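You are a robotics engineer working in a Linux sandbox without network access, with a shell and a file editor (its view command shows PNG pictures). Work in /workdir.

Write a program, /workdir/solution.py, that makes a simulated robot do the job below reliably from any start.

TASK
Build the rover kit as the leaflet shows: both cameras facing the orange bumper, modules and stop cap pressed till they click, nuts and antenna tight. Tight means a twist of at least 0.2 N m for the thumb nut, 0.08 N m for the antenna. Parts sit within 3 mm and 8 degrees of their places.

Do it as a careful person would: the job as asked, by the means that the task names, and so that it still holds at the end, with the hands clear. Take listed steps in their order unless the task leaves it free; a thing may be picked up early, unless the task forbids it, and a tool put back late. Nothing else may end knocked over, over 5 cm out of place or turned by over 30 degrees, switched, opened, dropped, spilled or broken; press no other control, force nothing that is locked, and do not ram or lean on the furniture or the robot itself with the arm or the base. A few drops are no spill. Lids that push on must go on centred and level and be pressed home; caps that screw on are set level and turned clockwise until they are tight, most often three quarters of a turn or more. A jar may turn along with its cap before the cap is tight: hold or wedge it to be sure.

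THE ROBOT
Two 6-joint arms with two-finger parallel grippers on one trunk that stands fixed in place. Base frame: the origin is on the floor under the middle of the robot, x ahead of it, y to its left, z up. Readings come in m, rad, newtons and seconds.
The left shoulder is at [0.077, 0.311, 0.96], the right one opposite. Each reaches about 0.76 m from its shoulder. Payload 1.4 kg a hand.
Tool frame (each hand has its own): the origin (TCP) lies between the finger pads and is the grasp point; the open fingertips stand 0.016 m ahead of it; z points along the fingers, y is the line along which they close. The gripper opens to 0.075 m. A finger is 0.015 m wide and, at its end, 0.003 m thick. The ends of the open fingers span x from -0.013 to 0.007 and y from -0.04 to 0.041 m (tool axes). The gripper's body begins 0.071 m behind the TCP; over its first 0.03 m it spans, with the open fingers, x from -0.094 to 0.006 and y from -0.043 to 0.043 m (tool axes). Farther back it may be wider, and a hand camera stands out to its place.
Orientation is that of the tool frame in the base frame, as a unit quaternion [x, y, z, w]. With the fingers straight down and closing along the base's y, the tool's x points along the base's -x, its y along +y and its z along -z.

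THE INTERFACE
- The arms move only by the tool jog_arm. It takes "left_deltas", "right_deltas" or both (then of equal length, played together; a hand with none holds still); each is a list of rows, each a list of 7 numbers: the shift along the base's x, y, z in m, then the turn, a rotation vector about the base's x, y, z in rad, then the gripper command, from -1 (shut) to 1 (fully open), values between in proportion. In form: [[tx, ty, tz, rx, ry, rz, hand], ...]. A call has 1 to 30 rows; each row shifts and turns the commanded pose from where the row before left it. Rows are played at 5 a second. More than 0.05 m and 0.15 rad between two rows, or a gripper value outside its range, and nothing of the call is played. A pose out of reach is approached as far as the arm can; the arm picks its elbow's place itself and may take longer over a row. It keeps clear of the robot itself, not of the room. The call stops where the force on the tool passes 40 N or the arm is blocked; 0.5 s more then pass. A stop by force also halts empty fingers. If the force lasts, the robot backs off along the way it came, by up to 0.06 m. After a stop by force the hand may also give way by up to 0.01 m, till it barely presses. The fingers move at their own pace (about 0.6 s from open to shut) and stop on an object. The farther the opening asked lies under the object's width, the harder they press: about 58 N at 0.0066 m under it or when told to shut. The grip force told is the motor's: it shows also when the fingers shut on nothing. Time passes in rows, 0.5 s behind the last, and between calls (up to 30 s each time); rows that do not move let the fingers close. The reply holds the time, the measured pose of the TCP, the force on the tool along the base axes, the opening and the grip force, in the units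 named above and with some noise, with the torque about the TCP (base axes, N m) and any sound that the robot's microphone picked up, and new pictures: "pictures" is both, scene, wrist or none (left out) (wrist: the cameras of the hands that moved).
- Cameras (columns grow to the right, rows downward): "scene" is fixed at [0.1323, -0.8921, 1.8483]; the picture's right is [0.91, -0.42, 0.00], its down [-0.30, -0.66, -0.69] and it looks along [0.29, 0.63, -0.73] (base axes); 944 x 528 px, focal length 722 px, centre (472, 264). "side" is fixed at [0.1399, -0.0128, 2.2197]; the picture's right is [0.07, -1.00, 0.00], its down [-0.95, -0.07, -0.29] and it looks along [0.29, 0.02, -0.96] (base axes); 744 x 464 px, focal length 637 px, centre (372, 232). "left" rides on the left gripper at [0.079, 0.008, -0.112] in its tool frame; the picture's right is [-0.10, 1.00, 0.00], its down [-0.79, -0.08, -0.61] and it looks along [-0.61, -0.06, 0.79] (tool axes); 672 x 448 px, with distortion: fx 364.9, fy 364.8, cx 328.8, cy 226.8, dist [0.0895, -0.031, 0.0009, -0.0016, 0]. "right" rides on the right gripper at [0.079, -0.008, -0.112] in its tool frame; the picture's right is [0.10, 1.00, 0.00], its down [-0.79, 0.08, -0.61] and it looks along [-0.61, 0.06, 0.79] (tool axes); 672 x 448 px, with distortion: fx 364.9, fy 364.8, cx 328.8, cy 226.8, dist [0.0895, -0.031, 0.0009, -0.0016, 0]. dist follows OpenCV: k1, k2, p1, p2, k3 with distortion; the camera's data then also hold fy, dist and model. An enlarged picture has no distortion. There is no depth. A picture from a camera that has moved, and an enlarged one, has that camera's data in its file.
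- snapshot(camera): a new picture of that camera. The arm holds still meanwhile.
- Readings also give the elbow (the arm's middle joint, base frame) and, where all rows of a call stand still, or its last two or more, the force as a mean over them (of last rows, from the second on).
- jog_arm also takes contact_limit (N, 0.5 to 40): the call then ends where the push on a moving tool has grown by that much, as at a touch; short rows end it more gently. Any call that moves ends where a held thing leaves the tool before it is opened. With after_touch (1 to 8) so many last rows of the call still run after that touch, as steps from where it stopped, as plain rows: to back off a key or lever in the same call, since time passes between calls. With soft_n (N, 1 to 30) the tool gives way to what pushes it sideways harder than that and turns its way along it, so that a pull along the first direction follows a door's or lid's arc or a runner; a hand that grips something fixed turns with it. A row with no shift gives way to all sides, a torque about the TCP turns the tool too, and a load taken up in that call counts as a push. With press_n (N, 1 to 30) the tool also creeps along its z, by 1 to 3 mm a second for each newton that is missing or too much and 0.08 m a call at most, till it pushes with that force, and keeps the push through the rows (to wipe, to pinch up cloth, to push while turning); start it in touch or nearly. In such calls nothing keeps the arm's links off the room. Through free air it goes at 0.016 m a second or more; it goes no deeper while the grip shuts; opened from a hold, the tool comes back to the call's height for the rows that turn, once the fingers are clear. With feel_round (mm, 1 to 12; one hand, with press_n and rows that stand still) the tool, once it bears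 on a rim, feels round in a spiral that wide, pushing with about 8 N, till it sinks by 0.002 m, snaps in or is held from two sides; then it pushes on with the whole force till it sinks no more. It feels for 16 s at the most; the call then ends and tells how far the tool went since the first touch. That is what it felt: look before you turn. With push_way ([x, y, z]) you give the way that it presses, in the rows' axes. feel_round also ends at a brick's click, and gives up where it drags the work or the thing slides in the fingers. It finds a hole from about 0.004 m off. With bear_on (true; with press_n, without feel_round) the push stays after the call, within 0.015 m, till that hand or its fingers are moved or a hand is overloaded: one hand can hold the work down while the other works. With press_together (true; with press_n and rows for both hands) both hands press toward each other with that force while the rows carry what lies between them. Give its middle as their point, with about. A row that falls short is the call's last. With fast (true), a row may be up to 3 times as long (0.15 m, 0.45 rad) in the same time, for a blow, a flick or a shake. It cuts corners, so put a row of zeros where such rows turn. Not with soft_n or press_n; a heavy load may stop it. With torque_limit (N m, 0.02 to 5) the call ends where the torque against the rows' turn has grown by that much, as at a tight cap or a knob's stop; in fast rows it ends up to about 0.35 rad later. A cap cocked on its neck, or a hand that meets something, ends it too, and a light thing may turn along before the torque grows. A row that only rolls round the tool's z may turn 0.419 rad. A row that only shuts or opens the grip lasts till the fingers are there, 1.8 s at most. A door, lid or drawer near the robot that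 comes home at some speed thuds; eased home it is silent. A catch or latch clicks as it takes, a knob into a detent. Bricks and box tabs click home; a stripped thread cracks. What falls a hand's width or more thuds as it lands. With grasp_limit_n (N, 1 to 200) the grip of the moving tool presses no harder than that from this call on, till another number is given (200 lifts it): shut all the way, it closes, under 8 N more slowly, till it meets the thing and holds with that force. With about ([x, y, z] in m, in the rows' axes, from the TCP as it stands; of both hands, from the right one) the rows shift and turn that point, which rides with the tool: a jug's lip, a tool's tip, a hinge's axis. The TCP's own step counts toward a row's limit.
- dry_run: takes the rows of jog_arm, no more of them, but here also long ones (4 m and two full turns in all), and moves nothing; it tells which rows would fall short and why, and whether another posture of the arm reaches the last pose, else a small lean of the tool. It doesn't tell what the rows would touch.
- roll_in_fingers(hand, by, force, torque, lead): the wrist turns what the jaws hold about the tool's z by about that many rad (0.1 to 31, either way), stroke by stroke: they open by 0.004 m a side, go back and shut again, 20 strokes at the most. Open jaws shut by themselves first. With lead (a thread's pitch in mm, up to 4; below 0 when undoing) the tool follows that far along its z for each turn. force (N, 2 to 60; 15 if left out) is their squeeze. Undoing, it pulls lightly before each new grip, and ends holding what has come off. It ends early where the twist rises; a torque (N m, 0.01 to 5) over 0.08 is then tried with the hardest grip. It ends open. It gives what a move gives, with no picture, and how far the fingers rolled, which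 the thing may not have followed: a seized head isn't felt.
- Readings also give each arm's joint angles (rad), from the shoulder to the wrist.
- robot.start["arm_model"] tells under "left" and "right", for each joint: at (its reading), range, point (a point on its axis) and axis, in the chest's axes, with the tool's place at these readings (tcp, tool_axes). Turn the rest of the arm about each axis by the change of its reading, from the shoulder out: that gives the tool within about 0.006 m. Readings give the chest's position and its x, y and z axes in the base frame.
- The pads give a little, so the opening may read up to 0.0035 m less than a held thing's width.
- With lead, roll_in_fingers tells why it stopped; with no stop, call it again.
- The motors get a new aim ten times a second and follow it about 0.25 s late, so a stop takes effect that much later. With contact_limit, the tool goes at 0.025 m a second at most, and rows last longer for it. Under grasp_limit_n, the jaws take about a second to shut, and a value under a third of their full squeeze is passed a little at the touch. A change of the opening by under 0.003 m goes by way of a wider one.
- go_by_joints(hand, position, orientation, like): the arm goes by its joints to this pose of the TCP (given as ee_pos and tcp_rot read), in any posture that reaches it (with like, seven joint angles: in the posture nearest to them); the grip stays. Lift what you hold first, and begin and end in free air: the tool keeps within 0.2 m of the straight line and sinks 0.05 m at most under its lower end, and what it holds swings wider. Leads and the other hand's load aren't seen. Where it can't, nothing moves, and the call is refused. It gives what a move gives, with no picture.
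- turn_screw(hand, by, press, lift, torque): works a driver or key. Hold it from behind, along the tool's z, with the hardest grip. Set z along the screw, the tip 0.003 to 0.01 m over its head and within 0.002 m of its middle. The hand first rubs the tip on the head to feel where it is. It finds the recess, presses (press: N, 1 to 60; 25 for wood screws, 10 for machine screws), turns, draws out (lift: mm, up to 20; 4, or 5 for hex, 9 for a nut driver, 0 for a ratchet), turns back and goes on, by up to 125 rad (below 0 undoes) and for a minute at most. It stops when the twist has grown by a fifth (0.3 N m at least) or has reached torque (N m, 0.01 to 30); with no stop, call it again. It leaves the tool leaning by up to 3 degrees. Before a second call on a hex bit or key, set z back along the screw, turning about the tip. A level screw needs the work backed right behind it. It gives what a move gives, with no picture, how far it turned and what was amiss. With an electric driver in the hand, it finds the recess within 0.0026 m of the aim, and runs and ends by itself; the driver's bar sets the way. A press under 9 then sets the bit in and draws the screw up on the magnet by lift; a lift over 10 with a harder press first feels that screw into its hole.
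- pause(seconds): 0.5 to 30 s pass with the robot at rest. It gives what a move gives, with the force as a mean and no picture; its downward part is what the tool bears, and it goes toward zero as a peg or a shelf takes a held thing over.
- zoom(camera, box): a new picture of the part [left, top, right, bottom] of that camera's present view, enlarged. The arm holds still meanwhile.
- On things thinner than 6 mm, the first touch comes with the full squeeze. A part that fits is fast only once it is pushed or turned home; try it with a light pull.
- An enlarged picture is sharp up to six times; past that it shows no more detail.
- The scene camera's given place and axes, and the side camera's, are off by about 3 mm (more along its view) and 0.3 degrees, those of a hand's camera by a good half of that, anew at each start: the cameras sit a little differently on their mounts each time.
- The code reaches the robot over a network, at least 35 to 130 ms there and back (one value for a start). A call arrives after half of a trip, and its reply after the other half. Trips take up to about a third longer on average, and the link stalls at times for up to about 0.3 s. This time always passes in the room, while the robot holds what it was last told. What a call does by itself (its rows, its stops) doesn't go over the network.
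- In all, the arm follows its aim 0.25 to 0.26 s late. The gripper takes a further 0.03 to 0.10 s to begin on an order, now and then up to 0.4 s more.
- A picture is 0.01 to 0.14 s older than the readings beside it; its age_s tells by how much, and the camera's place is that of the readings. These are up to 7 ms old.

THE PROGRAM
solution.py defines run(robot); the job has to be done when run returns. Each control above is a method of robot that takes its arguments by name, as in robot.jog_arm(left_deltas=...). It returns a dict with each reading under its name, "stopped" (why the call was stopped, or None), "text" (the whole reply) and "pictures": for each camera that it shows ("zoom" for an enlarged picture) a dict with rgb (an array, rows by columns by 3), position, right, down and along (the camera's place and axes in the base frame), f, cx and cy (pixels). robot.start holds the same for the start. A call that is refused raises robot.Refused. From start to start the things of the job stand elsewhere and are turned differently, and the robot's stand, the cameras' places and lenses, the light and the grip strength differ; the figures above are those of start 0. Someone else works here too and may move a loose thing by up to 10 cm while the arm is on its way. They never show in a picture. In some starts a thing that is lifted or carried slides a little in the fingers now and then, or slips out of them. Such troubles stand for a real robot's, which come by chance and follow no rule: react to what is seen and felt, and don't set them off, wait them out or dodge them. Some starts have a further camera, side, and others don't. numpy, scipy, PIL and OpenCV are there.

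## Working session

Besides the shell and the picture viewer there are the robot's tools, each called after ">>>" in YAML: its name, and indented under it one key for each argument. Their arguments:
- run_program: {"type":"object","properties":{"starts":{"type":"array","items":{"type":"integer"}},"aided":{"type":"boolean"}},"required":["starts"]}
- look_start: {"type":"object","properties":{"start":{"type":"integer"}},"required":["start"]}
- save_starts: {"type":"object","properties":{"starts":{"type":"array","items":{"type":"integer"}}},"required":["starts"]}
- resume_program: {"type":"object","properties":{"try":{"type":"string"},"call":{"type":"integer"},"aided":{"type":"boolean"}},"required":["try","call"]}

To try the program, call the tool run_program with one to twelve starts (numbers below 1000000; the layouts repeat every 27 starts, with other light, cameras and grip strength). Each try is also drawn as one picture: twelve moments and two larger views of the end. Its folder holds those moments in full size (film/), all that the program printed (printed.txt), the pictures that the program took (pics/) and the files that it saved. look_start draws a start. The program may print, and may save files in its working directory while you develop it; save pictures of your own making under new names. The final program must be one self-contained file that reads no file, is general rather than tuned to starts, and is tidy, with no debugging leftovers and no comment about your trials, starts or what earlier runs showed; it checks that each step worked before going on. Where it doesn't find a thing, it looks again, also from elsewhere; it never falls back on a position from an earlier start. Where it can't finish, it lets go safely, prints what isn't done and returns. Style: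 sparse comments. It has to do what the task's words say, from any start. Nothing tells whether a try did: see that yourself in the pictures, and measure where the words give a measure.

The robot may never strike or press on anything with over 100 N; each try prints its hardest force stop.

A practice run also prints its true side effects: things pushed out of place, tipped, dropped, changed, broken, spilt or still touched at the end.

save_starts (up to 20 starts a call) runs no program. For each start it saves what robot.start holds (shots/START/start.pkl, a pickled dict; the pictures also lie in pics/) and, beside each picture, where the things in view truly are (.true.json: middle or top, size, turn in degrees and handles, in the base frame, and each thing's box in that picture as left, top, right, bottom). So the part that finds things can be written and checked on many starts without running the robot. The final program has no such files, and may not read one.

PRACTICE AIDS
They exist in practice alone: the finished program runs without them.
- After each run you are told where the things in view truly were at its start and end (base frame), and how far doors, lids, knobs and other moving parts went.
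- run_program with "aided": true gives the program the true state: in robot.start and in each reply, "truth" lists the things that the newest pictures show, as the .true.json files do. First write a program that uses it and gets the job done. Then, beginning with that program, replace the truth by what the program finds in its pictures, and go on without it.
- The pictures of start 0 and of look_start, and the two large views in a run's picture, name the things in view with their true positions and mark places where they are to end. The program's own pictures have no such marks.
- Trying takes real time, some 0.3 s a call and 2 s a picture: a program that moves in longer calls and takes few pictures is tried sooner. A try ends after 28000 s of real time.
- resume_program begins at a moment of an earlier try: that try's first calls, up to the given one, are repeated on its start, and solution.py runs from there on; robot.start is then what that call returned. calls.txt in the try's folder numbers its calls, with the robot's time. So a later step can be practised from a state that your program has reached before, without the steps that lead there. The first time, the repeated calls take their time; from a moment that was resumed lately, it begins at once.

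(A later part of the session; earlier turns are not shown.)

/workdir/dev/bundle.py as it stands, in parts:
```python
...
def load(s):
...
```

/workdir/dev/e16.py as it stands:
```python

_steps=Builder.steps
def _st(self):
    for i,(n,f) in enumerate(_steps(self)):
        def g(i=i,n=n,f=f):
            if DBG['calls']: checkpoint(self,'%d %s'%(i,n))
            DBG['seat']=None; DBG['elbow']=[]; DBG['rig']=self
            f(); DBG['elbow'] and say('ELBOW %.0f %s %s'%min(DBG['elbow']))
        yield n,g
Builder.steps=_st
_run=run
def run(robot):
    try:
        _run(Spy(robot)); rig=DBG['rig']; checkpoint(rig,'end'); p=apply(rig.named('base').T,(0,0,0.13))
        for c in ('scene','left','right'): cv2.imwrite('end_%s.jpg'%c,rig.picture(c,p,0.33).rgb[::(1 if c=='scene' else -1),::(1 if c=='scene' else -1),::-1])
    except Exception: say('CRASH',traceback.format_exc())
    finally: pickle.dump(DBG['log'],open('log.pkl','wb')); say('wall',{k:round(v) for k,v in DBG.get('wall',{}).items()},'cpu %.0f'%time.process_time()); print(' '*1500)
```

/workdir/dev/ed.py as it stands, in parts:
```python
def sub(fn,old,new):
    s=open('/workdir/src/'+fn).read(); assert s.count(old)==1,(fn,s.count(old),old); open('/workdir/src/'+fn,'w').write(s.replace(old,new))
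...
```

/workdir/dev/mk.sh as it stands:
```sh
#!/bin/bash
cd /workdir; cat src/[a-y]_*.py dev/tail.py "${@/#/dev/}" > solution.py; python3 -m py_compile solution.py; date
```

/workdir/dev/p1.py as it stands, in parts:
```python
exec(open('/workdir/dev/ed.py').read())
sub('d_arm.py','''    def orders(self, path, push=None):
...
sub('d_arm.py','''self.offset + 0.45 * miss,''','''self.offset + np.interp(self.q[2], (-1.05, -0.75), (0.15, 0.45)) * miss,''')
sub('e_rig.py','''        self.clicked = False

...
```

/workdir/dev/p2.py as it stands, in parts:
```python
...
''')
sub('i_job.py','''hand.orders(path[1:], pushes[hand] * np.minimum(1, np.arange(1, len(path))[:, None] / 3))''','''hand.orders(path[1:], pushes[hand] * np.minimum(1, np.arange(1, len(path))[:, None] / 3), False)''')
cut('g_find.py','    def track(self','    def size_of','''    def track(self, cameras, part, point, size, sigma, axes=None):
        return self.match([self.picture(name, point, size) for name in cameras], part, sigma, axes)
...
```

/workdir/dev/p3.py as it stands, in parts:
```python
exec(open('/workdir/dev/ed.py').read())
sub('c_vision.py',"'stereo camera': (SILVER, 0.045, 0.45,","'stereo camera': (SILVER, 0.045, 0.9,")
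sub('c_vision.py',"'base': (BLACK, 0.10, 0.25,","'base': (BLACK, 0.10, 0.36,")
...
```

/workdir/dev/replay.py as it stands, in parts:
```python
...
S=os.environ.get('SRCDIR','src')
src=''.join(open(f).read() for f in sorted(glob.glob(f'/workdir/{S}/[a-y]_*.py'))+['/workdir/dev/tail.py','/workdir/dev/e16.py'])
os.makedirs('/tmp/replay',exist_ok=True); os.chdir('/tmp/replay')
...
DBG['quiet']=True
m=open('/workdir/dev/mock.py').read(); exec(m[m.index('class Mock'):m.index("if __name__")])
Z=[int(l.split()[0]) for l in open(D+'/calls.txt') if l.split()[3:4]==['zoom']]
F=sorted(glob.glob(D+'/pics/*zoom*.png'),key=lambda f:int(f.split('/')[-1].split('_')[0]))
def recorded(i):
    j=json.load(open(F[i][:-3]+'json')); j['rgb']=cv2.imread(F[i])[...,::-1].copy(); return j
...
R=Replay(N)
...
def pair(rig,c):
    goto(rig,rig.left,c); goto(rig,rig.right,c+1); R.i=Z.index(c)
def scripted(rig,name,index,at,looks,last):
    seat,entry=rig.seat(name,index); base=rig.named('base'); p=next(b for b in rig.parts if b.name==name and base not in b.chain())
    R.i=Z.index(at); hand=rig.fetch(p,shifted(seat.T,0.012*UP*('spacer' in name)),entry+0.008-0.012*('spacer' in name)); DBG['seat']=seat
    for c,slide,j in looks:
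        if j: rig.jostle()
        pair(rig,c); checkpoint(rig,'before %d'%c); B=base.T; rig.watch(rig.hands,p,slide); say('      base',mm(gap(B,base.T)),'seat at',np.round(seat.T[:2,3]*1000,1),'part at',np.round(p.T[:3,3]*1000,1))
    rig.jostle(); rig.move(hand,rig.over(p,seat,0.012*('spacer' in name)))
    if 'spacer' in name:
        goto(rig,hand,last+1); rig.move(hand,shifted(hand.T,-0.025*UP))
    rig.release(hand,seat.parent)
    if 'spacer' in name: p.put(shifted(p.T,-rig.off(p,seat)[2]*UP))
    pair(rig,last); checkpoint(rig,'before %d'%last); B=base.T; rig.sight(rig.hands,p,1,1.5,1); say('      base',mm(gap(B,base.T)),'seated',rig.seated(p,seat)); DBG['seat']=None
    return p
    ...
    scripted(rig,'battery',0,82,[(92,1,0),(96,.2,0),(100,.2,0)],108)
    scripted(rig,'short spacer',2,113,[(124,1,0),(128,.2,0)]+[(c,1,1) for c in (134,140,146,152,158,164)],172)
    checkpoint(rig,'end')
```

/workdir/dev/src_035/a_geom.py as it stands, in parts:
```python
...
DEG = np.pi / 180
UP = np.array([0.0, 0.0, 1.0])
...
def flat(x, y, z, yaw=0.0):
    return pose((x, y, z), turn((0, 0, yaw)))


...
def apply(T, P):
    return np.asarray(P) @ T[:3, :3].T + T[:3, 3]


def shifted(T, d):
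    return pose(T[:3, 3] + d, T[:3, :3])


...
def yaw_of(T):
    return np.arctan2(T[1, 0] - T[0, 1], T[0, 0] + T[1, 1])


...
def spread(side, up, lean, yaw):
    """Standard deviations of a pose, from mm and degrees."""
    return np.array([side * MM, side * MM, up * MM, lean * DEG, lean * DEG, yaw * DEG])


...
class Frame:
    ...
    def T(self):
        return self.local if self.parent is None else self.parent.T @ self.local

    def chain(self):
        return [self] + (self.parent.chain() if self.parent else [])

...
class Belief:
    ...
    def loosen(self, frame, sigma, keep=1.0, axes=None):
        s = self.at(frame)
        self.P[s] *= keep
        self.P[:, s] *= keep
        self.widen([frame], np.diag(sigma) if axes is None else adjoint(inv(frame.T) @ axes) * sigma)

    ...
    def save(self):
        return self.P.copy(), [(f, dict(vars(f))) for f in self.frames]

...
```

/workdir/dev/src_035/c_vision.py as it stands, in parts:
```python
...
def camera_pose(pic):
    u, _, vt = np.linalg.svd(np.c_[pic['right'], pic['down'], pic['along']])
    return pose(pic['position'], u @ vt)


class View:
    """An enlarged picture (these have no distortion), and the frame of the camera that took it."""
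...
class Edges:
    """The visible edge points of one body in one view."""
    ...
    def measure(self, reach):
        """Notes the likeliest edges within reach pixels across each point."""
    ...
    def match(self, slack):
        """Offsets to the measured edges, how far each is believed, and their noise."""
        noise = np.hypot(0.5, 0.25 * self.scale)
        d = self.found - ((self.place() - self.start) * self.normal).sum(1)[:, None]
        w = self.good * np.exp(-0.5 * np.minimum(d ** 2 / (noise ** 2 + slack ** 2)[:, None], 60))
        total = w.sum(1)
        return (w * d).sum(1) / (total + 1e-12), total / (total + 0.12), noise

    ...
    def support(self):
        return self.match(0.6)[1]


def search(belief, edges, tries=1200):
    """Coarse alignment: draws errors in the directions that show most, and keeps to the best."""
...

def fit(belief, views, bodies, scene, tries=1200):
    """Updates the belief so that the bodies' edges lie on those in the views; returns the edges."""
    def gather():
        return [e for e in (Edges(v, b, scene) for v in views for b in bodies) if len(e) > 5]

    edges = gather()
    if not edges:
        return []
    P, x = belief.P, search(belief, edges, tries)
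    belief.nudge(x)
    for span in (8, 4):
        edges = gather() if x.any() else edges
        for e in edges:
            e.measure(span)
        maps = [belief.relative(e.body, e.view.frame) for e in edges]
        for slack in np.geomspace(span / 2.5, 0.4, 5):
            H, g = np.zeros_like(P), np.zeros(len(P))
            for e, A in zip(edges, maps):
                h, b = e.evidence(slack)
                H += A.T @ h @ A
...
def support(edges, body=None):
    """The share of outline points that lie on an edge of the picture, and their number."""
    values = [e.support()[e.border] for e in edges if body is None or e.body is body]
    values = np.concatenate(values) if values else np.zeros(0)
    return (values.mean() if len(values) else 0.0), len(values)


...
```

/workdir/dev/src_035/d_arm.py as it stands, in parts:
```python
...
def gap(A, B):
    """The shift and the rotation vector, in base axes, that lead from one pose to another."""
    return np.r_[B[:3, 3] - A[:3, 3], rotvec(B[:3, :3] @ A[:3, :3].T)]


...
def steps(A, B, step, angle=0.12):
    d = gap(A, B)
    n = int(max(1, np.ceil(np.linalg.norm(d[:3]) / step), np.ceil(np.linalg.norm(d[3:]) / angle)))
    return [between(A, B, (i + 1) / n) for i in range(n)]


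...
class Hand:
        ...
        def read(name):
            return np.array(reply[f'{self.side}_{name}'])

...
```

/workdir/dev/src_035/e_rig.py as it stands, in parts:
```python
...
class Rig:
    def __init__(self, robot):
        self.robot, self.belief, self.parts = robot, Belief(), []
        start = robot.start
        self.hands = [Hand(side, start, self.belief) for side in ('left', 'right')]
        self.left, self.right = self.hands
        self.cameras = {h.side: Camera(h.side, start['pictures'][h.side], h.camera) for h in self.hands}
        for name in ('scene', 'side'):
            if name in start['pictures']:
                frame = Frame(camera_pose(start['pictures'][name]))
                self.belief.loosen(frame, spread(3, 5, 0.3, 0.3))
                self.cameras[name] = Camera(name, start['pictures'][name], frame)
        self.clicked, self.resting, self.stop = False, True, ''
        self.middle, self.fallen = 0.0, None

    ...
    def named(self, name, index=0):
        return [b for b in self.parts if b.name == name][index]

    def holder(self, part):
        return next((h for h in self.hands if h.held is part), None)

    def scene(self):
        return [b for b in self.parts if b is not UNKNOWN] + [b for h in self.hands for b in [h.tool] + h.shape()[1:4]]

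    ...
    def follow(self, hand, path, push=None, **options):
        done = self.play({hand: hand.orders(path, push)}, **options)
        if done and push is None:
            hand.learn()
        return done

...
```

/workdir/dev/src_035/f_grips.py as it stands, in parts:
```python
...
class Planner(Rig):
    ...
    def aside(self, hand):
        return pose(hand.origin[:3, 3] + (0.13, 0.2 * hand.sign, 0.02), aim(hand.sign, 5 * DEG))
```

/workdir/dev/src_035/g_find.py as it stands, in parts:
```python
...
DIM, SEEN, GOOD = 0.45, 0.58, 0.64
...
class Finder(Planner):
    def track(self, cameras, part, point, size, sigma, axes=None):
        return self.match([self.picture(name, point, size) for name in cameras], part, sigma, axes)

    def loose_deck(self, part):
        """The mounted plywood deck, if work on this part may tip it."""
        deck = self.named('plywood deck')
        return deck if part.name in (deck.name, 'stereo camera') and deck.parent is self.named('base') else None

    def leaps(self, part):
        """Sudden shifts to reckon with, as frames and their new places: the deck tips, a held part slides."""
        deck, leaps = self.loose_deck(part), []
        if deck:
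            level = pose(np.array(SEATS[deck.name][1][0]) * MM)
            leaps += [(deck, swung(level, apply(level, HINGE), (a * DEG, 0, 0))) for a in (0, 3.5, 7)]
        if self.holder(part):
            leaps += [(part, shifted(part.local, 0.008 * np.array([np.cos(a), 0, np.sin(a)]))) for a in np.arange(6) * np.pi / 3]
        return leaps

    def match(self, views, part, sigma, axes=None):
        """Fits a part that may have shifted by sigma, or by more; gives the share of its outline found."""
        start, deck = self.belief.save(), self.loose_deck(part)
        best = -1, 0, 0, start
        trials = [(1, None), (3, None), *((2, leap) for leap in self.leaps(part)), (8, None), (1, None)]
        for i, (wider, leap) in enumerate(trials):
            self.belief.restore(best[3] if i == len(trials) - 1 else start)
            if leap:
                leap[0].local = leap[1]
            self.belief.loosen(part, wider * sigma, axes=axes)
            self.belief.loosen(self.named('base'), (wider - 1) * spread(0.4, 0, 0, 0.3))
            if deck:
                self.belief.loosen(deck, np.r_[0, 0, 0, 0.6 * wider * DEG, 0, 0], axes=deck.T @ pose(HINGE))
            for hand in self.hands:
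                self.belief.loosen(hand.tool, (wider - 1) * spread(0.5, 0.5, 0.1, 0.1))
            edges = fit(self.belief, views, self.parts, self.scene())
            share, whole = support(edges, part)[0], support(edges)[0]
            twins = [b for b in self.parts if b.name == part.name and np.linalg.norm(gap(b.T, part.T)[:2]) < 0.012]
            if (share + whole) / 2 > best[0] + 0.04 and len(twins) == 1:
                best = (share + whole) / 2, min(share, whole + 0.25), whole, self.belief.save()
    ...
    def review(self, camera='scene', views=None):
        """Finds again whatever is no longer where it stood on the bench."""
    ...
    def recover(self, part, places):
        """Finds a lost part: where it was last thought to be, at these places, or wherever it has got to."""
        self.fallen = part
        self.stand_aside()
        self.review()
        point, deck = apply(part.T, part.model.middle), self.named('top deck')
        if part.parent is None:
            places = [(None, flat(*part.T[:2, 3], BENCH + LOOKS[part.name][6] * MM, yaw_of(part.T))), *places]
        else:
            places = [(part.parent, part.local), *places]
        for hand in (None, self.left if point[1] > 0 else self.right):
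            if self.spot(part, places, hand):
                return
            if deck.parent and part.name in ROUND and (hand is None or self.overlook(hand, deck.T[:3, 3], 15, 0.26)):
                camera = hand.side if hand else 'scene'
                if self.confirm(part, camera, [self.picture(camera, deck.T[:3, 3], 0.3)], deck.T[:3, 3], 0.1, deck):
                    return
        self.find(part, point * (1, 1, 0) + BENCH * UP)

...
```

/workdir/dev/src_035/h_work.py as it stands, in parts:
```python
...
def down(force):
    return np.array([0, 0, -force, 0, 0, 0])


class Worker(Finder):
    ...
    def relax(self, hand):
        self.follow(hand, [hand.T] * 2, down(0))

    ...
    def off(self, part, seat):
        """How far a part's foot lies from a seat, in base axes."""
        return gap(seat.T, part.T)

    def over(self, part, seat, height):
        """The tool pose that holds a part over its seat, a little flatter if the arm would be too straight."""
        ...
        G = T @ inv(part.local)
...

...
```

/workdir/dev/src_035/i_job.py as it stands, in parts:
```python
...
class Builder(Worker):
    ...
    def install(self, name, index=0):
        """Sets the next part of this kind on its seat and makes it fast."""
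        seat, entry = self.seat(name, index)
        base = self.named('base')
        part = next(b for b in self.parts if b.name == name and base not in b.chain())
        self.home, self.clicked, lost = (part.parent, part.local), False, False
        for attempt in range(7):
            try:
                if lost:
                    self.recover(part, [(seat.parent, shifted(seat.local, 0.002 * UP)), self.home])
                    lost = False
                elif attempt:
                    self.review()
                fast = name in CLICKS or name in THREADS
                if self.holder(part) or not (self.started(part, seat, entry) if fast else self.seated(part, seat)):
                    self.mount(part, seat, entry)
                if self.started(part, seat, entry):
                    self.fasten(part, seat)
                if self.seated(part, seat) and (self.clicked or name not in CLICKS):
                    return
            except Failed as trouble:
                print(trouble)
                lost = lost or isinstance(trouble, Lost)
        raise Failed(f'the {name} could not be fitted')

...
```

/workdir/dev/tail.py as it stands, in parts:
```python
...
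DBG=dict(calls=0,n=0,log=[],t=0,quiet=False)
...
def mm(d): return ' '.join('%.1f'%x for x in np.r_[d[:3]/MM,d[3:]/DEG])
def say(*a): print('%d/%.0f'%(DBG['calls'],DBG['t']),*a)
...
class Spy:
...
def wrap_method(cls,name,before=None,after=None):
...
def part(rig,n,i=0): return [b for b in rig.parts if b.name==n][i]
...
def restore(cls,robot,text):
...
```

```bash
cd /workdir && python3 - <<'E'
import re,glob,collections,numpy as np
rows=[]
for d in sorted(glob.glob('runs/034_*')+glob.glob('runs/029_*')):
    step='?'
    for l in open(d+'/printed.txt'):
        m=re.search(r'checkpoint (\d+ \w+)',l)
        if m: step=m.group(1)
        m=re.search(r'track v\[(.*?)\].* all ([\d.]+) base ([\d.]+)/(\d+)',l)
        if m: rows.append((d[5:],step,m.group(1),float(m.group(2)),float(m.group(3)),int(m.group(4))))
print(len(rows))
by=collections.defaultdict(list)
for r in rows:
    if r[5]>50 and ',' in r[2]: by[r[1]].append(r)
for k in sorted(by,key=lambda k:int(k.split()[0])):
    b=np.array([r[4] for r in by[k]]); a=np.array([r[3] for r in by[k]])
    print('%-12s n %3d base pct 1/10/50: %s  <.5: %d <.55: %d | all %s'%(k,len(b),np.percentile(b,(1,10,50)).round(2),(b<.5).sum(),(b<.55).sum(),np.percentile(a,(1,10,50)).round(2)))
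one=[r for r in rows if ',' not in r[2] and r[5]>50]; print('one view',len(one),sum(r[4]<.5 for r in one),collections.Counter(r[1] for r in one if r[4]<.5))
E
```

```text
1610
1 base       n  26 base pct 1/10/50: [0.67 0.68 0.71]  <.5: 0 <.55: 0 | all [0.69 0.7  0.71]
2 driver     n  86 base pct 1/10/50: [0.62 0.66 0.71]  <.5: 0 <.55: 0 | all [0.65 0.71 0.74]
3 battery    n  83 base pct 1/10/50: [0.61 0.68 0.72]  <.5: 0 <.55: 0 | all [0.68 0.71 0.75]
4 short      n  48 base pct 1/10/50: [0.58 0.69 0.78]  <.5: 0 <.55: 0 | all [0.71 0.73 0.78]
5 short      n  75 base pct 1/10/50: [0.69 0.73 0.77]  <.5: 0 <.55: 0 | all [0.72 0.74 0.79]
6 short      n  72 base pct 1/10/50: [0.72 0.73 0.78]  <.5: 0 <.55: 0 | all [0.71 0.74 0.78]
7 plywood    n  75 base pct 1/10/50: [0.73 0.75 0.79]  <.5: 0 <.55: 0 | all [0.77 0.78 0.8 ]
8 stereo     n  95 base pct 1/10/50: [0.52 0.72 0.75]  <.5: 0 <.55: 2 | all [0.7  0.74 0.76]
9 turn       n  48 base pct 1/10/50: [0.66 0.71 0.75]  <.5: 0 <.55: 0 | all [0.72 0.74 0.76]
10 computer  n  77 base pct 1/10/50: [0.47 0.55 0.77]  <.5: 4 <.55: 8 | all [0.66 0.7  0.76]
11 long      n  26 base pct 1/10/50: [0.69 0.76 0.78]  <.5: 0 <.55: 0 | all [0.76 0.77 0.79]
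12 long      n  36 base pct 1/10/50: [0.57 0.68 0.77]  <.5: 0 <.55: 0 | all [0.67 0.72 0.76]
13 long      n  62 base pct 1/10/50: [0.63 0.69 0.75]  <.5: 0 <.55: 0 | all [0.7  0.71 0.75]
14 top       n  41 base pct 1/10/50: [0.13 0.68 0.75]  <.5: 2 <.55: 3 | all [0.25 0.72 0.75]
15 nut       n  19 base pct 1/10/50: [0.63 0.71 0.76]  <.5: 0 <.55: 0 | all [0.76 0.77 0.78]
16 nut       n   1 base pct 1/10/50: [0.75 0.75 0.75]  <.5: 0 <.55: 0 | all [0.78 0.78 0.78]
17 nut       n   3 base pct 1/10/50: [0.77 0.77 0.79]  <.5: 0 <.55: 0 | all [0.79 0.79 0.79]
19 lidar     n   3 base pct 1/10/50: [0.66 0.66 0.68]  <.5: 0 <.55: 0 | all [0.7  0.7  0.72]
one view 393 35 Counter({'12 long': 14, '8 stereo': 12, '10 computer': 4, '20 antenna': 3, '4 short': 1, '3 battery': 1})
```

```bash
cd /workdir && python3 - <<'E'
exec(open('dev/ed.py').read())
sub('c_vision.py','''def fit(belief, views, bodies, scene, tries=1200):
    """Updates the belief so that the bodies' edges lie on those in the views; returns the edges."""
    def gather():
        return [e for e in (Edges(v, b, scene) for v in views for b in bodies) if len(e) > 5]

    edges = gather()
''','''def gather(views, bodies, scene):
    return [e for e in (Edges(v, b, scene) for v in views for b in bodies) if len(e) > 5]


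def fit(belief, views, bodies, scene, tries=1200):
    """Updates the belief so that the bodies' edges lie on those in the views; returns the edges."""
    edges = gather(views, bodies, scene)
''')
sub('c_vision.py','edges = gather() if x.any() else edges','edges = gather(views, bodies, scene) if x.any() else edges')
sub('g_find.py','''    def track(self, cameras, part, point, size, sigma, axes=None):
        return self.match([self.picture(name, point, size) for name in cameras], part, sigma, axes)
''','''    def track(self, cameras, part, point, size, sigma, axes=None):
        views = [self.picture(name, point, size) for name in cameras]
        start, share = self.belief.save(), self.match(views, part, sigma, axes)
        if self.in_place(views, part) < self.expected:
            self.belief.restore(start)
            self.retrace(part)
            share = self.match(views, part, sigma, axes)
            self.expected = min(SEEN, self.in_place(views, part) - 0.1)
        return share

    def rover(self, without):
        base = self.named('base')
        return [b for b in self.parts if b is base or base in b.chain() and b is not without]

    def in_place(self, views, part):
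        """How well the rover shows where it is thought to be, round a part that is held or mounted."""
        edges = gather(views, self.rover(part), self.scene()) if self.holder(part) or part.parent in self.rover(part) else []
        for e in edges:
            e.measure(4)
        share, count = support(edges)
        return share if count > 40 else 1.0

    def retrace(self, part):
        """Measures the whole rover anew, in case work on a part has dragged it along."""
        base = self.named('base')
        views = [self.picture(name, apply(base.T, 0.08 * UP), 0.32) for name in ('scene', 'left', 'right')]
        start = self.belief.save()
        best = DIM, start
        for side, yaw in ((0, 0), (3, 2), (8, 6), (16, 15)):
            self.belief.restore(start)
            for sigma in (spread(side, 0, 0, yaw), spread(side, 0, 0, yaw) / 4)[:1 + (side > 3)]:
                self.belief.loosen(base, sigma)
                share = support(fit(self.belief, views, self.rover(part), self.scene(), 2400))[0]
            if share > best[0] + 0.03:
                best = share, self.belief.save()
        self.belief.restore(best[1])
''')
sub('g_find.py','''        self.review()
        point, deck =''','''        self.review()
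        self.retrace(part)
        point, deck =''')
sub('e_rig.py',"self.middle, self.fallen = 0.0, None","self.middle, self.fallen, self.expected = 0.0, None, 0.0")
sub('i_job.py','''        for attempt in range(7):
            try:''','''        for attempt in range(7):
            self.expected = SEEN
            try:''')
sub('i_job.py','''                    self.review()
                fast''','''                    self.review()
                    self.retrace(part)
                fast''')
open('dev/tail.py','a').write('''
def _retrace(self,r,x,part):
    fits=DBG.pop('fits',[]); base=self.named('base')
    if fits:
        ims,views,*_=max(fits,key=lambda f:f[5])
        for im,v in zip(ims,views): cv2.imwrite('v%04d.jpg'%v.number,(im[::-1,::-1] if v.frame.parent is not None else im)[...,::-1],[cv2.IMWRITE_JPEG_QUALITY,85])
    say('> RETRACE',part.name,'in place %.2f |'%DBG.get('inplace',-1),' '.join('%.2f'%f[5] for f in fits),'| base moved',mm(gap(x,base.T)),'at %.0f %.0f yaw %.1f'%(*(base.T[:2,3]*1000),yaw_of(base.T)/DEG))
if hasattr(Finder,'retrace'):
    wrap_method(Finder,'retrace',lambda self,part:(DBG.pop('fits',0),self.named('base').T)[1],_retrace)
    wrap_method(Finder,'in_place',after=lambda self,r,x,*a:(DBG.update(inplace=r),r<1 and say('    in place %.2f'%r)))
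''')
E
cat > dev/t60.py <<'E'
import sys
sys.argv=['','129','/workdir/runs/035_start129','999']
s=open('/workdir/dev/replay.py').read(); exec(s[:s.rindex("if __name__")])
f=sorted(glob.glob('/tmp/replay/ck_*.pkl'),key=os.path.getmtime)[-1]
for call in (174,195,196,239,None):
    rig,tag=restore(Builder,Spy(R),base64.b85encode(open(f,'rb').read())); DBG['rig']=rig; rig.expected=SEEN
    late=[c for c in Z if c>336 and json.load(open(F[Z.index(c)][:-3]+'json'))['position'][2]>1.4]
    if call is None:
        call=late[2]
        for h in rig.hands: R.T[h.side]=rig.aside(h)
        rig.call('pause',seconds=0.5)
    else: pair(rig,{174:172,195:190,196:190,239:237}[call]); call+=2*(call in (174,239))
    def picture(name,point,size):
        pic=recorded(Z.index(call)); v=View(pic,rig.cameras['scene'].frame,rig.cameras['scene'].gain); v.number=call
        if name!='scene': v.centre=v.centre+5000
        return v
    rig.picture=picture; t=time.process_time(); rig.retrace(rig.named('short spacer')); print(call,'cpu %.1f'%(time.process_time()-t))
E
OMP_NUM_THREADS=1 timeout 200 python3 dev/t60.py 2>&1 | cut -c1-200 | tail -20
```

```text
175/1 > RETRACE short spacer in place -1.00 | 0.28 0.76 0.76 0.76 0.76 0.76 | base moved 6.5 -5.8 -0.0 -0.0 -0.0 1.5 at 632 30 yaw -111.2
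176 cpu 1.3
175/2 > RETRACE short spacer in place -1.00 | 0.24 0.29 0.50 0.69 0.50 0.70 | base moved 5.4 15.2 0.0 0.0 0.0 -15.9 at 631 51 yaw -128.7
195 cpu 1.3
175/3 > RETRACE short spacer in place -1.00 | 0.23 0.30 0.50 0.69 0.50 0.69 | base moved 5.4 15.2 0.0 0.0 0.0 -15.9 at 631 51 yaw -128.7
196 cpu 1.3
175/4 > RETRACE short spacer in place -1.00 | 0.32 0.48 0.47 0.48 0.48 0.47 | base moved 2.0 8.5 0.0 0.0 0.0 -0.3 at 627 44 yaw -113.1
241 cpu 0.9
174/4 > RETRACE short spacer in place -1.00 | 0.44 0.45 0.46 0.45 0.46 0.46 | base moved 0.0 0.0 0.0 0.0 0.0 0.0 at 625 35 yaw -112.8
340 cpu 1.0
```

```bash
cd /workdir && python3 - <<'E'
s=open('src/g_find.py').read()
a=s.index("        start = self.belief.save()\n        best = DIM, start\n        for side, yaw in"); b=s.index("    def loose_deck")
s=s[:a]+'''        start = self.belief.save()

        def trial(state, spin, side, yaw, rival=(-1, None)):
            self.belief.restore(state)
            base.local = base.local @ flat(0, 0, 0, spin * DEG)
            self.belief.loosen(base, spread(side, 0, 0, yaw))
            share = support(fit(self.belief, views, self.rover(part), self.scene(), 2400))[0]
            return (share, self.belief.save()) if share > rival[0] else rival

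        unmoved = trial(start, 0, 0, 0)[0]
        best = slid = trial(start, 0, 12, 5, trial(start, 0, 3, 2))
        for spin in (0, 8, -8, 16, -16, 24, -24, 32, -32):
            if best[0] < GOOD:
                best = trial(slid[1], spin, 5, 3, best)
        best = trial(best[1], 0, 1, 1.5, best)
        self.belief.restore(best[1] if best[0] > max(SEEN, unmoved + 0.03) else start)

'''+s[b:]
open('src/g_find.py','w').write(s)
E
OMP_NUM_THREADS=1 timeout 200 python3 dev/t60.py 2>&1 | cut -c1-200 | tail -20
cat > dev/e20.py <<'E'

# test of the base being dragged by a part on its posts
_all=Builder.steps
def _some(self):
    for i,s in enumerate(_all(self)):
        if i in (0,1,4,5,6,7,9,11,12): yield s
Builder.steps=_some
_lower=Worker.lower
def _drag(self,hand,part,seat):
    key=id(part); done=DBG.setdefault('dragged',[])
    if key not in done:
        done.append(key); rng=np.random.default_rng(int(abs(self.middle)*1e7)+len(done))
        if len(done) in (1,3,4,5,6):
            goal=self.over(part,seat,self.off(part,seat)[2]-0.012); self.follow(hand,steps(hand.T,goal,0.007)+[goal],down(0))
            a=rng.uniform(0,2*np.pi); d=np.array([np.cos(a),np.sin(a),0]); r=rng.uniform(0.004,0.010); T=hand.T
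            self.follow(hand,steps(T,shifted(T,r*d),0.002)+[shifted(T,r*d)],np.r_[3.5*d,0,0,0]); self.relax(hand)
            say('> DRAGGED',part.name,mm(gap(T,hand.T)))
    return _lower(self,hand,part,seat)
Worker.lower=_drag
E
cat > dev/e21.py <<'E'

_run2=run
def run(robot):
    _run2(robot); raise RuntimeError('partial test build, not the whole job')
E
```

```text
175/1 > RETRACE short spacer in place -1.00 | 0.28 0.76 0.76 0.76 | base moved 6.5 -5.8 -0.0 0.0 -0.0 1.5 at 632 30 yaw -111.2
176 cpu 0.8
175/2 > RETRACE short spacer in place -1.00 | 0.24 0.29 0.50 0.69 0.70 | base moved 5.5 15.1 0.0 0.0 0.0 -16.0 at 631 51 yaw -128.8
195 cpu 1.0
175/3 > RETRACE short spacer in place -1.00 | 0.23 0.30 0.50 0.69 0.70 | base moved 5.5 15.2 0.0 0.0 0.0 -16.0 at 631 51 yaw -128.8
196 cpu 1.1
175/4 > RETRACE short spacer in place -1.00 | 0.32 0.48 0.48 0.47 0.51 0.66 0.67 | base moved 2.1 8.7 0.0 0.0 0.0 -18.5 at 628 44 yaw -131.2
241 cpu 1.0
174/4 > RETRACE short spacer in place -1.00 | 0.44 0.45 0.46 0.46 0.45 0.46 0.42 0.77 0.76 | base moved -0.6 0.9 0.0 0.0 0.0 -29.1 at 625 36 yaw -141.9
340 cpu 2.0
```

```bash
cd /workdir && sed -i "s/^    seat,entry=rig.seat(name,index); base=/    rig.expected=SEEN; seat,entry=rig.seat(name,index); base=/" dev/replay.py && OMP_NUM_THREADS=1 timeout 100 python3 dev/replay.py 129 runs/035_start129 147 2>&1 | cut -c1-160 | grep -E "in place|RETRACE|Error|Done|line" | tail -20; dev/mk.sh e20.py e16.py e21.py; grep -c "" solution.py
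```

```text
79/49     in place 0.72
93/59     in place 0.71
97/60     in place 0.62
101/61     in place 0.72
109/64     in place 0.74
129/81     in place 0.81
135/82     in place 0.54
146/82 > RETRACE short spacer in place 0.54 | 0.17 0.25 0.21 0.24 0.22 0.29 0.23 0.41 0.29 0.31 0.30 0.43 0.43 | base moved 0.0 0.0 0.0 0.0 0.0 0.0 at 627 35 ya
  File "/workdir/dev/replay.py", line 55, in <module>
  File "/workdir/dev/replay.py", line 43, in scripted
  File "replay", line 1551, in watch
  File "replay", line 1550, in watch
  File "replay", line 2517, in g
  File "replay", line 1455, in track
  File "replay", line 2517, in g
  File "replay", line 1062, in picture
  File "replay", line 2507, in call
  File "/workdir/dev/replay.py", line 23, in zoom
    if Z[s.i]>LAST: checkpoint(DBG['rig'],'last'); raise Done()
Done
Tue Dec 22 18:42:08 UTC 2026
2680
```

>>> run_program:
  starts: [126,127,128,129,130,131,132,133,134,135,136,137]

```text
start 126: the program crashed; ended at 390 s after 291 calls; force stops 0; side effects: none; picture: runs/037_start126/film.png
truly, at the start (base frame, m): rover base middle [0.641, 0.06, 0.82], turned -90.0 degrees; short spacer middle [0.45, 0.22, 0.766], turned -87.0 degrees; long spacer middle [0.458, 0.085, 0.773], turned -87.0 degrees; short spacer middle [0.453, 0.175, 0.766], turned -87.0 degrees; long spacer middle [0.46, 0.04, 0.773], turned -87.0 degrees; short spacer middle [0.455, 0.13, 0.766], turned -87.0 degrees; long spacer middle [0.463, -0.005, 0.773], turned -87.0 degrees; plywood deck middle [0.668, 0.268, 0.764], turned -90.0 degrees; top deck middle [0.675, -0.18, 0.767], turned -85.0 degrees; rover battery middle [0.535, 0.247, 0.753], turned -96.0 degrees; rover computer middle [0.646, 0.421, 0.753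], turned -72.0 degrees; camera mast middle [0.468, -0.103, 0.799], turned -87.0 degrees; motor driver middle [0.532, 0.337, 0.752], turned -111.0 degrees; stereo camera middle [0.447, -0.253, 0.753], turned -68.0 degrees; thumb nut middle [0.447, -0.374, 0.748], turned 155.0 degrees; thumb nut middle [0.502, -0.359, 0.748], turned -166.0 degrees
truly, at the end (base frame, m): rover base middle [0.598, 0.039, 0.82], turned -31.0 degrees; short spacer middle [0.639, 0.106, 0.808], turned -17.0 degrees; long spacer middle [0.638, 0.106, 0.856], turned -53.0 degrees; short spacer middle [0.651, -0.018, 0.808], turned 19.0 degrees; long spacer middle [0.65, -0.018, 0.856], turned -70.0 degrees; short spacer middle [0.524, 0.058, 0.808], turned 3.0 degrees; long spacer middle [0.462, -0.005, 0.773], turned -87.0 degrees; plywood deck middle [0.599, 0.039, 0.834], turned -31.0 degrees; top deck middle [0.675, -0.18, 0.767], turned -85.0 degrees; rover battery middle [0.535, 0.247, 0.753], turned -96.0 degrees; rover computer middle [0.646, 0.421, 0.753], turned -72.0 degrees; camera mast middle [0.468, -0.103, 0.799], turned -87.0 degrees; motor driver middle [0.532, 0.337, 0.752], turned -111.0 degrees; stereo camera middle [0.447, -0.253, 0.753], turned -68.0 degrees; thumb nut middle [0.447, -0.374, 0.748], turned 155.0 degrees; thumb nut middle [0.502, -0.359, 0.748], turned -166.0 degrees
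3 -0.2 -0.1 0.0 push [ 0.   0.  -0.4] F [0.0, -0.7, -0.4] M [0.01, -0.02, -0.01] w 16.8 e -29
281/378     l grip w 34.9 0.1
282/379     l move n 4 err 0.7 -0.5 -3.3 0.0 -0.1 -0.1 w 34.9 e -32
285/380     in place 0.74
285/380   track v[284, 285] x1 all 0.75 base 0.76/28 long  0.76/150 | moved 0.8 -1.0 -0.4 -0.2 -0.3 -0.0 | off -0.7 0.1 -12.4 0.1 0.1 -0.3
285/380 ELBOW -41 l move/align
The rover is built.
287/389 ==== checkpoint end
291/390 wall {'jog_arm': 448, 'pause': 57, 'zoom': 132} cpu 48
                                                                                                                                                                                                                                                                                                                                                                                                                                                                                                                                                                                                                                                                                                                                                                                                                                                                                                                                                                                                                                                                                                                                                                                                                                                                                                                                                                                                                                                                                                                                                            
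Traceback (most recent call last):
  File "solution.py", line 2680, in run
    _run2(robot); raise RuntimeError('partial test build, not the whole job')
                  ^^^^^^^^^^^^^^^^^^^^^^^^^^^^^^^^^^^^^^^^^^^^^^^^^^^^^^^^^^^
RuntimeError: partial test build, not the whole job

start 127: the program crashed; ended at 397 s after 306 calls; force stops 0; side effects: none; picture: runs/037_start127/film.png
truly, at the start (base frame, m): rover base middle [0.643, 0.038, 0.82], turned -99.0 degrees; short spacer middle [0.464, 0.213, 0.766], turned -89.0 degrees; long spacer middle [0.466, 0.078, 0.773], turned -89.0 degrees; short spacer middle [0.465, 0.168, 0.766], turned -89.0 degrees; long spacer middle [0.467, 0.033, 0.773], turned -89.0 degrees; short spacer middle [0.466, 0.123, 0.766], turned -89.0 degrees; long spacer middle [0.467, -0.012, 0.773], turned -89.0 degrees; plywood deck middle [0.682, 0.282, 0.764], turned -90.0 degrees; top deck middle [0.69, -0.197, 0.767], turned -98.0 degrees; rover battery middle [0.522, 0.318, 0.753], turned -111.0 degrees; rover computer middle [0.635, 0.438, 0.753], turned -91.0 degrees; camera mast middle [0.469, -0.11, 0.799], turned -89.0 degrees; motor driver middle [0.532, 0.401, 0.752], turned -89.0 degrees; stereo camera middle [0.458, -0.221, 0.753], turned -82.0 degrees; thumb nut middle [0.503, -0.403, 0.748], turned 145.0 degrees; thumb nut middle [0.467, -0.354, 0.748], turned -173.0 degrees
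truly, at the end (base frame, m): rover base middle [0.603, 0.038, 0.82], turned -30.0 degrees; short spacer middle [0.643, 0.105, 0.808], turned -19.0 degrees; long spacer middle [0.643, 0.106, 0.856], turned -55.0 degrees; short spacer middle [0.656, -0.019, 0.808], turned -22.0 degrees; long spacer middle [0.656, -0.018, 0.856], turned -72.0 degrees; short spacer middle [0.528, 0.056, 0.808], turned -1.0 degrees; long spacer middle [0.467, -0.012, 0.773], turned -89.0 degrees; plywood deck middle [0.604, 0.038, 0.834], turned -30.0 degrees; top deck middle [0.69, -0.197, 0.767], turned -98.0 degrees; rover battery middle [0.522, 0.318, 0.753], turned -111.0 degrees; rover computer middle [0.635, 0.438, 0.753], turned -91.0 degrees; camera mast middle [0.469, -0.11, 0.799], turned -89.0 degrees; motor driver middle [0.532, 0.401, 0.752], turned -89.0 degrees; stereo camera middle [0.458, -0.221, 0.753], turned -82.0 degrees; thumb nut middle [0.503, -0.403, 0.748], turned 145.0 degrees; thumb nut middle [0.467, -0.354, 0.748], turned -173.0 degrees
1 -2.0 -0.0 0.1 -0.0 push [ 0.   0.  -0.4] F [0.4, -0.1, 0.8] M [0.02, -0.01, -0.02] w 16.8 e -25
296/384     l grip w 34.7 0.1
297/385     l move n 4 err 0.4 -0.4 1.1 -0.1 -0.2 0.0 w 34.7 e -28
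300/386     in place 0.80
300/386   track v[299, 300] x1 all 0.78 base 0.78/38 long  0.77/161 | moved 1.1 0.5 -0.6 0.1 -0.3 0.1 | off -0.4 0.5 -12.6 0.2 0.0 -0.2
300/386 ELBOW -37 l move/align
The rover is built.
302/395 ==== checkpoint end
306/396 wall {'jog_arm': 476, 'pause': 58, 'zoom': 123} cpu 52
                                                                                                                                                                                                                                                                                                                                                                                                                                                                                                                                                                                                                                                                                                                                                                                                                                                                                                                                                                                                                                                                                                                                                                                                                                                                                                                                                                                                                                                                                                                                                            
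Traceback (most recent call last):
  File "solution.py", line 2680, in run
    _run2(robot); raise RuntimeError('partial test build, not the whole job')
                  ^^^^^^^^^^^^^^^^^^^^^^^^^^^^^^^^^^^^^^^^^^^^^^^^^^^^^^^^^^^
RuntimeError: partial test build, not the whole job

start 128: the program crashed; ended at 369 s after 287 calls; force stops 0; side effects: none; picture: runs/037_start128/film.png
truly, at the start (base frame, m): rover base middle [0.676, 0.053, 0.82], turned -89.0 degrees; short spacer middle [0.445, 0.181, 0.766], turned -86.0 degrees; long spacer middle [0.455, 0.047, 0.773], turned -86.0 degrees; short spacer middle [0.449, 0.136, 0.766], turned -86.0 degrees; long spacer middle [0.458, 0.002, 0.773], turned -86.0 degrees; short spacer middle [0.452, 0.092, 0.766], turned -86.0 degrees; long spacer middle [0.462, -0.043, 0.773], turned -86.0 degrees; plywood deck middle [0.678, 0.265, 0.764], turned -90.0 degrees; top deck middle [0.686, -0.196, 0.767], turned -83.0 degrees; rover battery middle [0.514, 0.332, 0.753], turned -84.0 degrees; rover computer middle [0.734, 0.417, 0.753], turned -88.0 degrees; camera mast middle [0.469, -0.141, 0.799], turned -86.0 degrees; motor driver middle [0.455, 0.4, 0.752], turned -80.0 degrees; stereo camera middle [0.463, -0.243, 0.753], turned -98.0 degrees; thumb nut middle [0.438, -0.33, 0.748], turned 175.0 degrees; thumb nut middle [0.518, -0.295, 0.748], turned -162.0 degrees
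truly, at the end (base frame, m): rover base middle [0.594, 0.046, 0.82], turned -30.0 degrees; short spacer middle [0.634, 0.113, 0.808], turned -11.0 degrees; long spacer middle [0.633, 0.113, 0.856], turned -58.0 degrees; short spacer middle [0.647, -0.011, 0.808], turned -1.0 degrees; long spacer middle [0.647, -0.011, 0.856], turned -71.0 degrees; short spacer middle [0.52, 0.064, 0.808], turned 8.0 degrees; long spacer middle [0.462, -0.043, 0.773], turned -86.0 degrees; plywood deck middle [0.594, 0.046, 0.834], turned -30.0 degrees; top deck middle [0.686, -0.196, 0.767], turned -83.0 degrees; rover battery middle [0.514, 0.332, 0.753], turned -84.0 degrees; rover computer middle [0.734, 0.417, 0.753], turned -88.0 degrees; camera mast middle [0.469, -0.14, 0.799], turned -86.0 degrees; motor driver middle [0.455, 0.4, 0.752], turned -80.0 degrees; stereo camera middle [0.463, -0.243, 0.753], turned -98.0 degrees; thumb nut middle [0.438, -0.33, 0.748], turned 175.0 degrees; thumb nut middle [0.518, -0.295, 0.748], turned -162.0 degrees
-5.0 -0.2 0.4 -0.1 push [ 0.   0.  -0.4] F [3.0, 1.2, -1.6] M [0.05, -0.06, -0.03] w 16.9 e -26
277/356     r grip w 41.9 0.1
278/358     r move n 4 err 1.8 1.0 3.9 0.1 -0.1 0.0 w 41.9 e -30
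281/359     in place 0.81
281/359   track v[280, 281] x1 all 0.80 base 0.67/57 long  0.77/149 | moved -0.2 -0.3 -0.6 0.1 0.4 -0.1 | off 0.2 0.1 -12.6 -0.0 -0.1 -1.3
281/359 ELBOW -35 r relax/_drag
The rover is built.
283/368 ==== checkpoint end
287/369 wall {'jog_arm': 432, 'pause': 49, 'zoom': 115} cpu 47
                                                                                                                                                                                                                                                                                                                                                                                                                                                                                                                                                                                                                                                                                                                                                                                                                                                                                                                                                                                                                                                                                                                                                                                                                                                                                                                                                                                                                                                                                                                                                            
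Traceback (most recent call last):
  File "solution.py", line 2680, in run
    _run2(robot); raise RuntimeError('partial test build, not the whole job')
                  ^^^^^^^^^^^^^^^^^^^^^^^^^^^^^^^^^^^^^^^^^^^^^^^^^^^^^^^^^^^
RuntimeError: partial test build, not the whole job

start 129: the program crashed; ended at 387 s after 295 calls; force stops 0; side effects: none; picture: runs/037_start129/film.png
truly, at the start (base frame, m): rover base middle [0.655, 0.05, 0.82], turned -92.0 degrees; short spacer middle [0.51, 0.225, 0.766], turned -95.0 degrees; long spacer middle [0.499, 0.091, 0.773], turned -95.0 degrees; short spacer middle [0.506, 0.18, 0.766], turned -95.0 degrees; long spacer middle [0.495, 0.046, 0.773], turned -95.0 degrees; short spacer middle [0.503, 0.135, 0.766], turned -95.0 degrees; long spacer middle [0.492, 0.001, 0.773], turned -95.0 degrees; plywood deck middle [0.707, 0.281, 0.764], turned -92.0 degrees; top deck middle [0.686, -0.207, 0.767], turned -89.0 degrees; rover battery middle [0.517, 0.317, 0.753], turned -83.0 degrees; rover computer middle [0.631, 0.435, 0.753], turned -91.0 degrees; camera mast middle [0.484, -0.097, 0.799], turned -95.0 degrees; motor driver middle [0.444, 0.434, 0.752], turned -65.0 degrees; stereo camera middle [0.455, -0.19, 0.753], turned -92.0 degrees; thumb nut middle [0.503, -0.394, 0.748], turned -163.0 degrees; thumb nut middle [0.541, -0.299, 0.748], turned 169.0 degrees
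truly, at the end (base frame, m): rover base middle [0.633, 0.043, 0.82], turned -32.0 degrees; short spacer middle [0.676, 0.108, 0.808], turned -2.0 degrees; long spacer middle [0.675, 0.109, 0.856], turned -99.0 degrees; short spacer middle [0.684, -0.015, 0.808], turned -31.0 degrees; long spacer middle [0.684, -0.016, 0.856], turned -84.0 degrees; short spacer middle [0.559, 0.064, 0.808], turned -12.0 degrees; long spacer middle [0.492, 0.0, 0.773], turned -94.0 degrees; plywood deck middle [0.634, 0.043, 0.834], turned -32.0 degrees; top deck middle [0.686, -0.207, 0.767], turned -89.0 degrees; rover battery middle [0.517, 0.317, 0.753], turned -83.0 degrees; rover computer middle [0.631, 0.435, 0.753], turned -91.0 degrees; camera mast middle [0.484, -0.097, 0.799], turned -94.0 degrees; motor driver middle [0.444, 0.434, 0.752], turned -65.0 degrees; stereo camera middle [0.455, -0.19, 0.753], turned -92.0 degrees; thumb nut middle [0.503, -0.394, 0.748], turned -163.0 degrees; thumb nut middle [0.541, -0.299, 0.748], turned 169.0 degrees
0.0 -0.8 0.1 0.0 -0.1 push [ 0.   0.  -0.4] F [0.3, -0.3, 0.4] M [0.0, -0.04, -0.03] w 17.2 e -31
285/374     r grip w 35.1 0.1
286/376     r move n 4 err 0.3 0.1 0.5 0.2 -0.0 0.1 w 35.1 e -34
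289/377     in place 0.79
289/377   track v[288, 289] x1 all 0.78 base 0.81/27 long  0.73/149 | moved 1.0 -0.3 -0.4 0.3 -1.0 0.0 | off -2.2 -1.3 -12.5 -0.0 0.1 0.7
289/377 ELBOW -42 r move/align
The rover is built.
291/386 ==== checkpoint end
295/387 wall {'jog_arm': 438, 'pause': 49, 'zoom': 121} cpu 48
                                                                                                                                                                                                                                                                                                                                                                                                                                                                                                                                                                                                                                                                                                                                                                                                                                                                                                                                                                                                                                                                                                                                                                                                                                                                                                                                                                                                                                                                                                                                                            
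Traceback (most recent call last):
  File "solution.py", line 2680, in run
    _run2(robot); raise RuntimeError('partial test build, not the whole job')
                  ^^^^^^^^^^^^^^^^^^^^^^^^^^^^^^^^^^^^^^^^^^^^^^^^^^^^^^^^^^^
RuntimeError: partial test build, not the whole job

start 130: the program crashed; ended at 424 s after 325 calls; force stops 0; side effects: none; picture: runs/037_start130/film.png
truly, at the start (base frame, m): rover base middle [0.65, 0.044, 0.82], turned -95.0 degrees; short spacer middle [0.481, 0.236, 0.766], turned -94.0 degrees; long spacer middle [0.471, 0.102, 0.773], turned -94.0 degrees; short spacer middle [0.478, 0.191, 0.766], turned -94.0 degrees; long spacer middle [0.468, 0.057, 0.773], turned -94.0 degrees; short spacer middle [0.475, 0.147, 0.766], turned -94.0 degrees; long spacer middle [0.465, 0.012, 0.773], turned -94.0 degrees; plywood deck middle [0.651, 0.267, 0.764], turned -87.0 degrees; top deck middle [0.678, -0.206, 0.767], turned -93.0 degrees; rover battery middle [0.47, 0.346, 0.753], turned -102.0 degrees; rover computer middle [0.682, 0.43, 0.753], turned -75.0 degrees; camera mast middle [0.458, -0.086, 0.799], turned -94.0 degrees; motor driver middle [0.593, 0.418, 0.752], turned -59.0 degrees; stereo camera middle [0.457, -0.212, 0.753], turned -72.0 degrees; thumb nut middle [0.434, -0.325, 0.748], turned 179.0 degrees; thumb nut middle [0.567, -0.389, 0.748], turned 177.0 degrees
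truly, at the end (base frame, m): rover base middle [0.6, 0.028, 0.82], turned -29.0 degrees; short spacer middle [0.638, 0.097, 0.808], turned -27.0 degrees; long spacer middle [0.638, 0.097, 0.856], turned -74.0 degrees; short spacer middle [0.654, -0.027, 0.808], turned -29.0 degrees; long spacer middle [0.654, -0.026, 0.856], turned -75.0 degrees; short spacer middle [0.524, 0.045, 0.808], turned -7.0 degrees; long spacer middle [0.465, 0.011, 0.773], turned -94.0 degrees; plywood deck middle [0.6, 0.029, 0.834], turned -29.0 degrees; top deck middle [0.678, -0.206, 0.767], turned -93.0 degrees; rover battery middle [0.47, 0.346, 0.753], turned -102.0 degrees; rover computer middle [0.682, 0.43, 0.753], turned -75.0 degrees; camera mast middle [0.458, -0.086, 0.799], turned -94.0 degrees; motor driver middle [0.593, 0.418, 0.752], turned -59.0 degrees; stereo camera middle [0.457, -0.212, 0.753], turned -72.0 degrees; thumb nut middle [0.434, -0.325, 0.748], turned 179.0 degrees; thumb nut middle [0.567, -0.389, 0.748], turned 177.0 degrees
 -1.5 0.1 -0.1 -0.0 push [ 0.   0.  -0.4] F [-2.1, -1.2, 0.8] M [-0.02, 0.0, 0.02] w 17.1 e -31
315/410     r grip w 34.8 0.0
316/411     r move n 4 err 0.5 1.6 -0.2 0.2 -0.4 0.1 w 34.8 e -33
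319/412     in place 0.82
319/412   track v[318, 319] x1 all 0.79 base 0.69/37 long  0.77/147 | moved 0.9 -0.0 -0.7 0.4 -0.4 -0.0 | off -0.4 0.1 -12.7 -0.2 0.2 0.1
319/412 ELBOW -40 r relax/_drag
The rover is built.
321/422 ==== checkpoint end
325/423 wall {'jog_arm': 487, 'pause': 57, 'zoom': 126} cpu 56
                                                                                                                                                                                                                                                                                                                                                                                                                                                                                                                                                                                                                                                                                                                                                                                                                                                                                                                                                                                                                                                                                                                                                                                                                                                                                                                                                                                                                                                                                                                                                            
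Traceback (most recent call last):
  File "solution.py", line 2680, in run
    _run2(robot); raise RuntimeError('partial test build, not the whole job')
                  ^^^^^^^^^^^^^^^^^^^^^^^^^^^^^^^^^^^^^^^^^^^^^^^^^^^^^^^^^^^
RuntimeError: partial test build, not the whole job

start 131: the program crashed; ended at 355 s after 280 calls; force stops 0; side effects: none; picture: runs/037_start131/film.png
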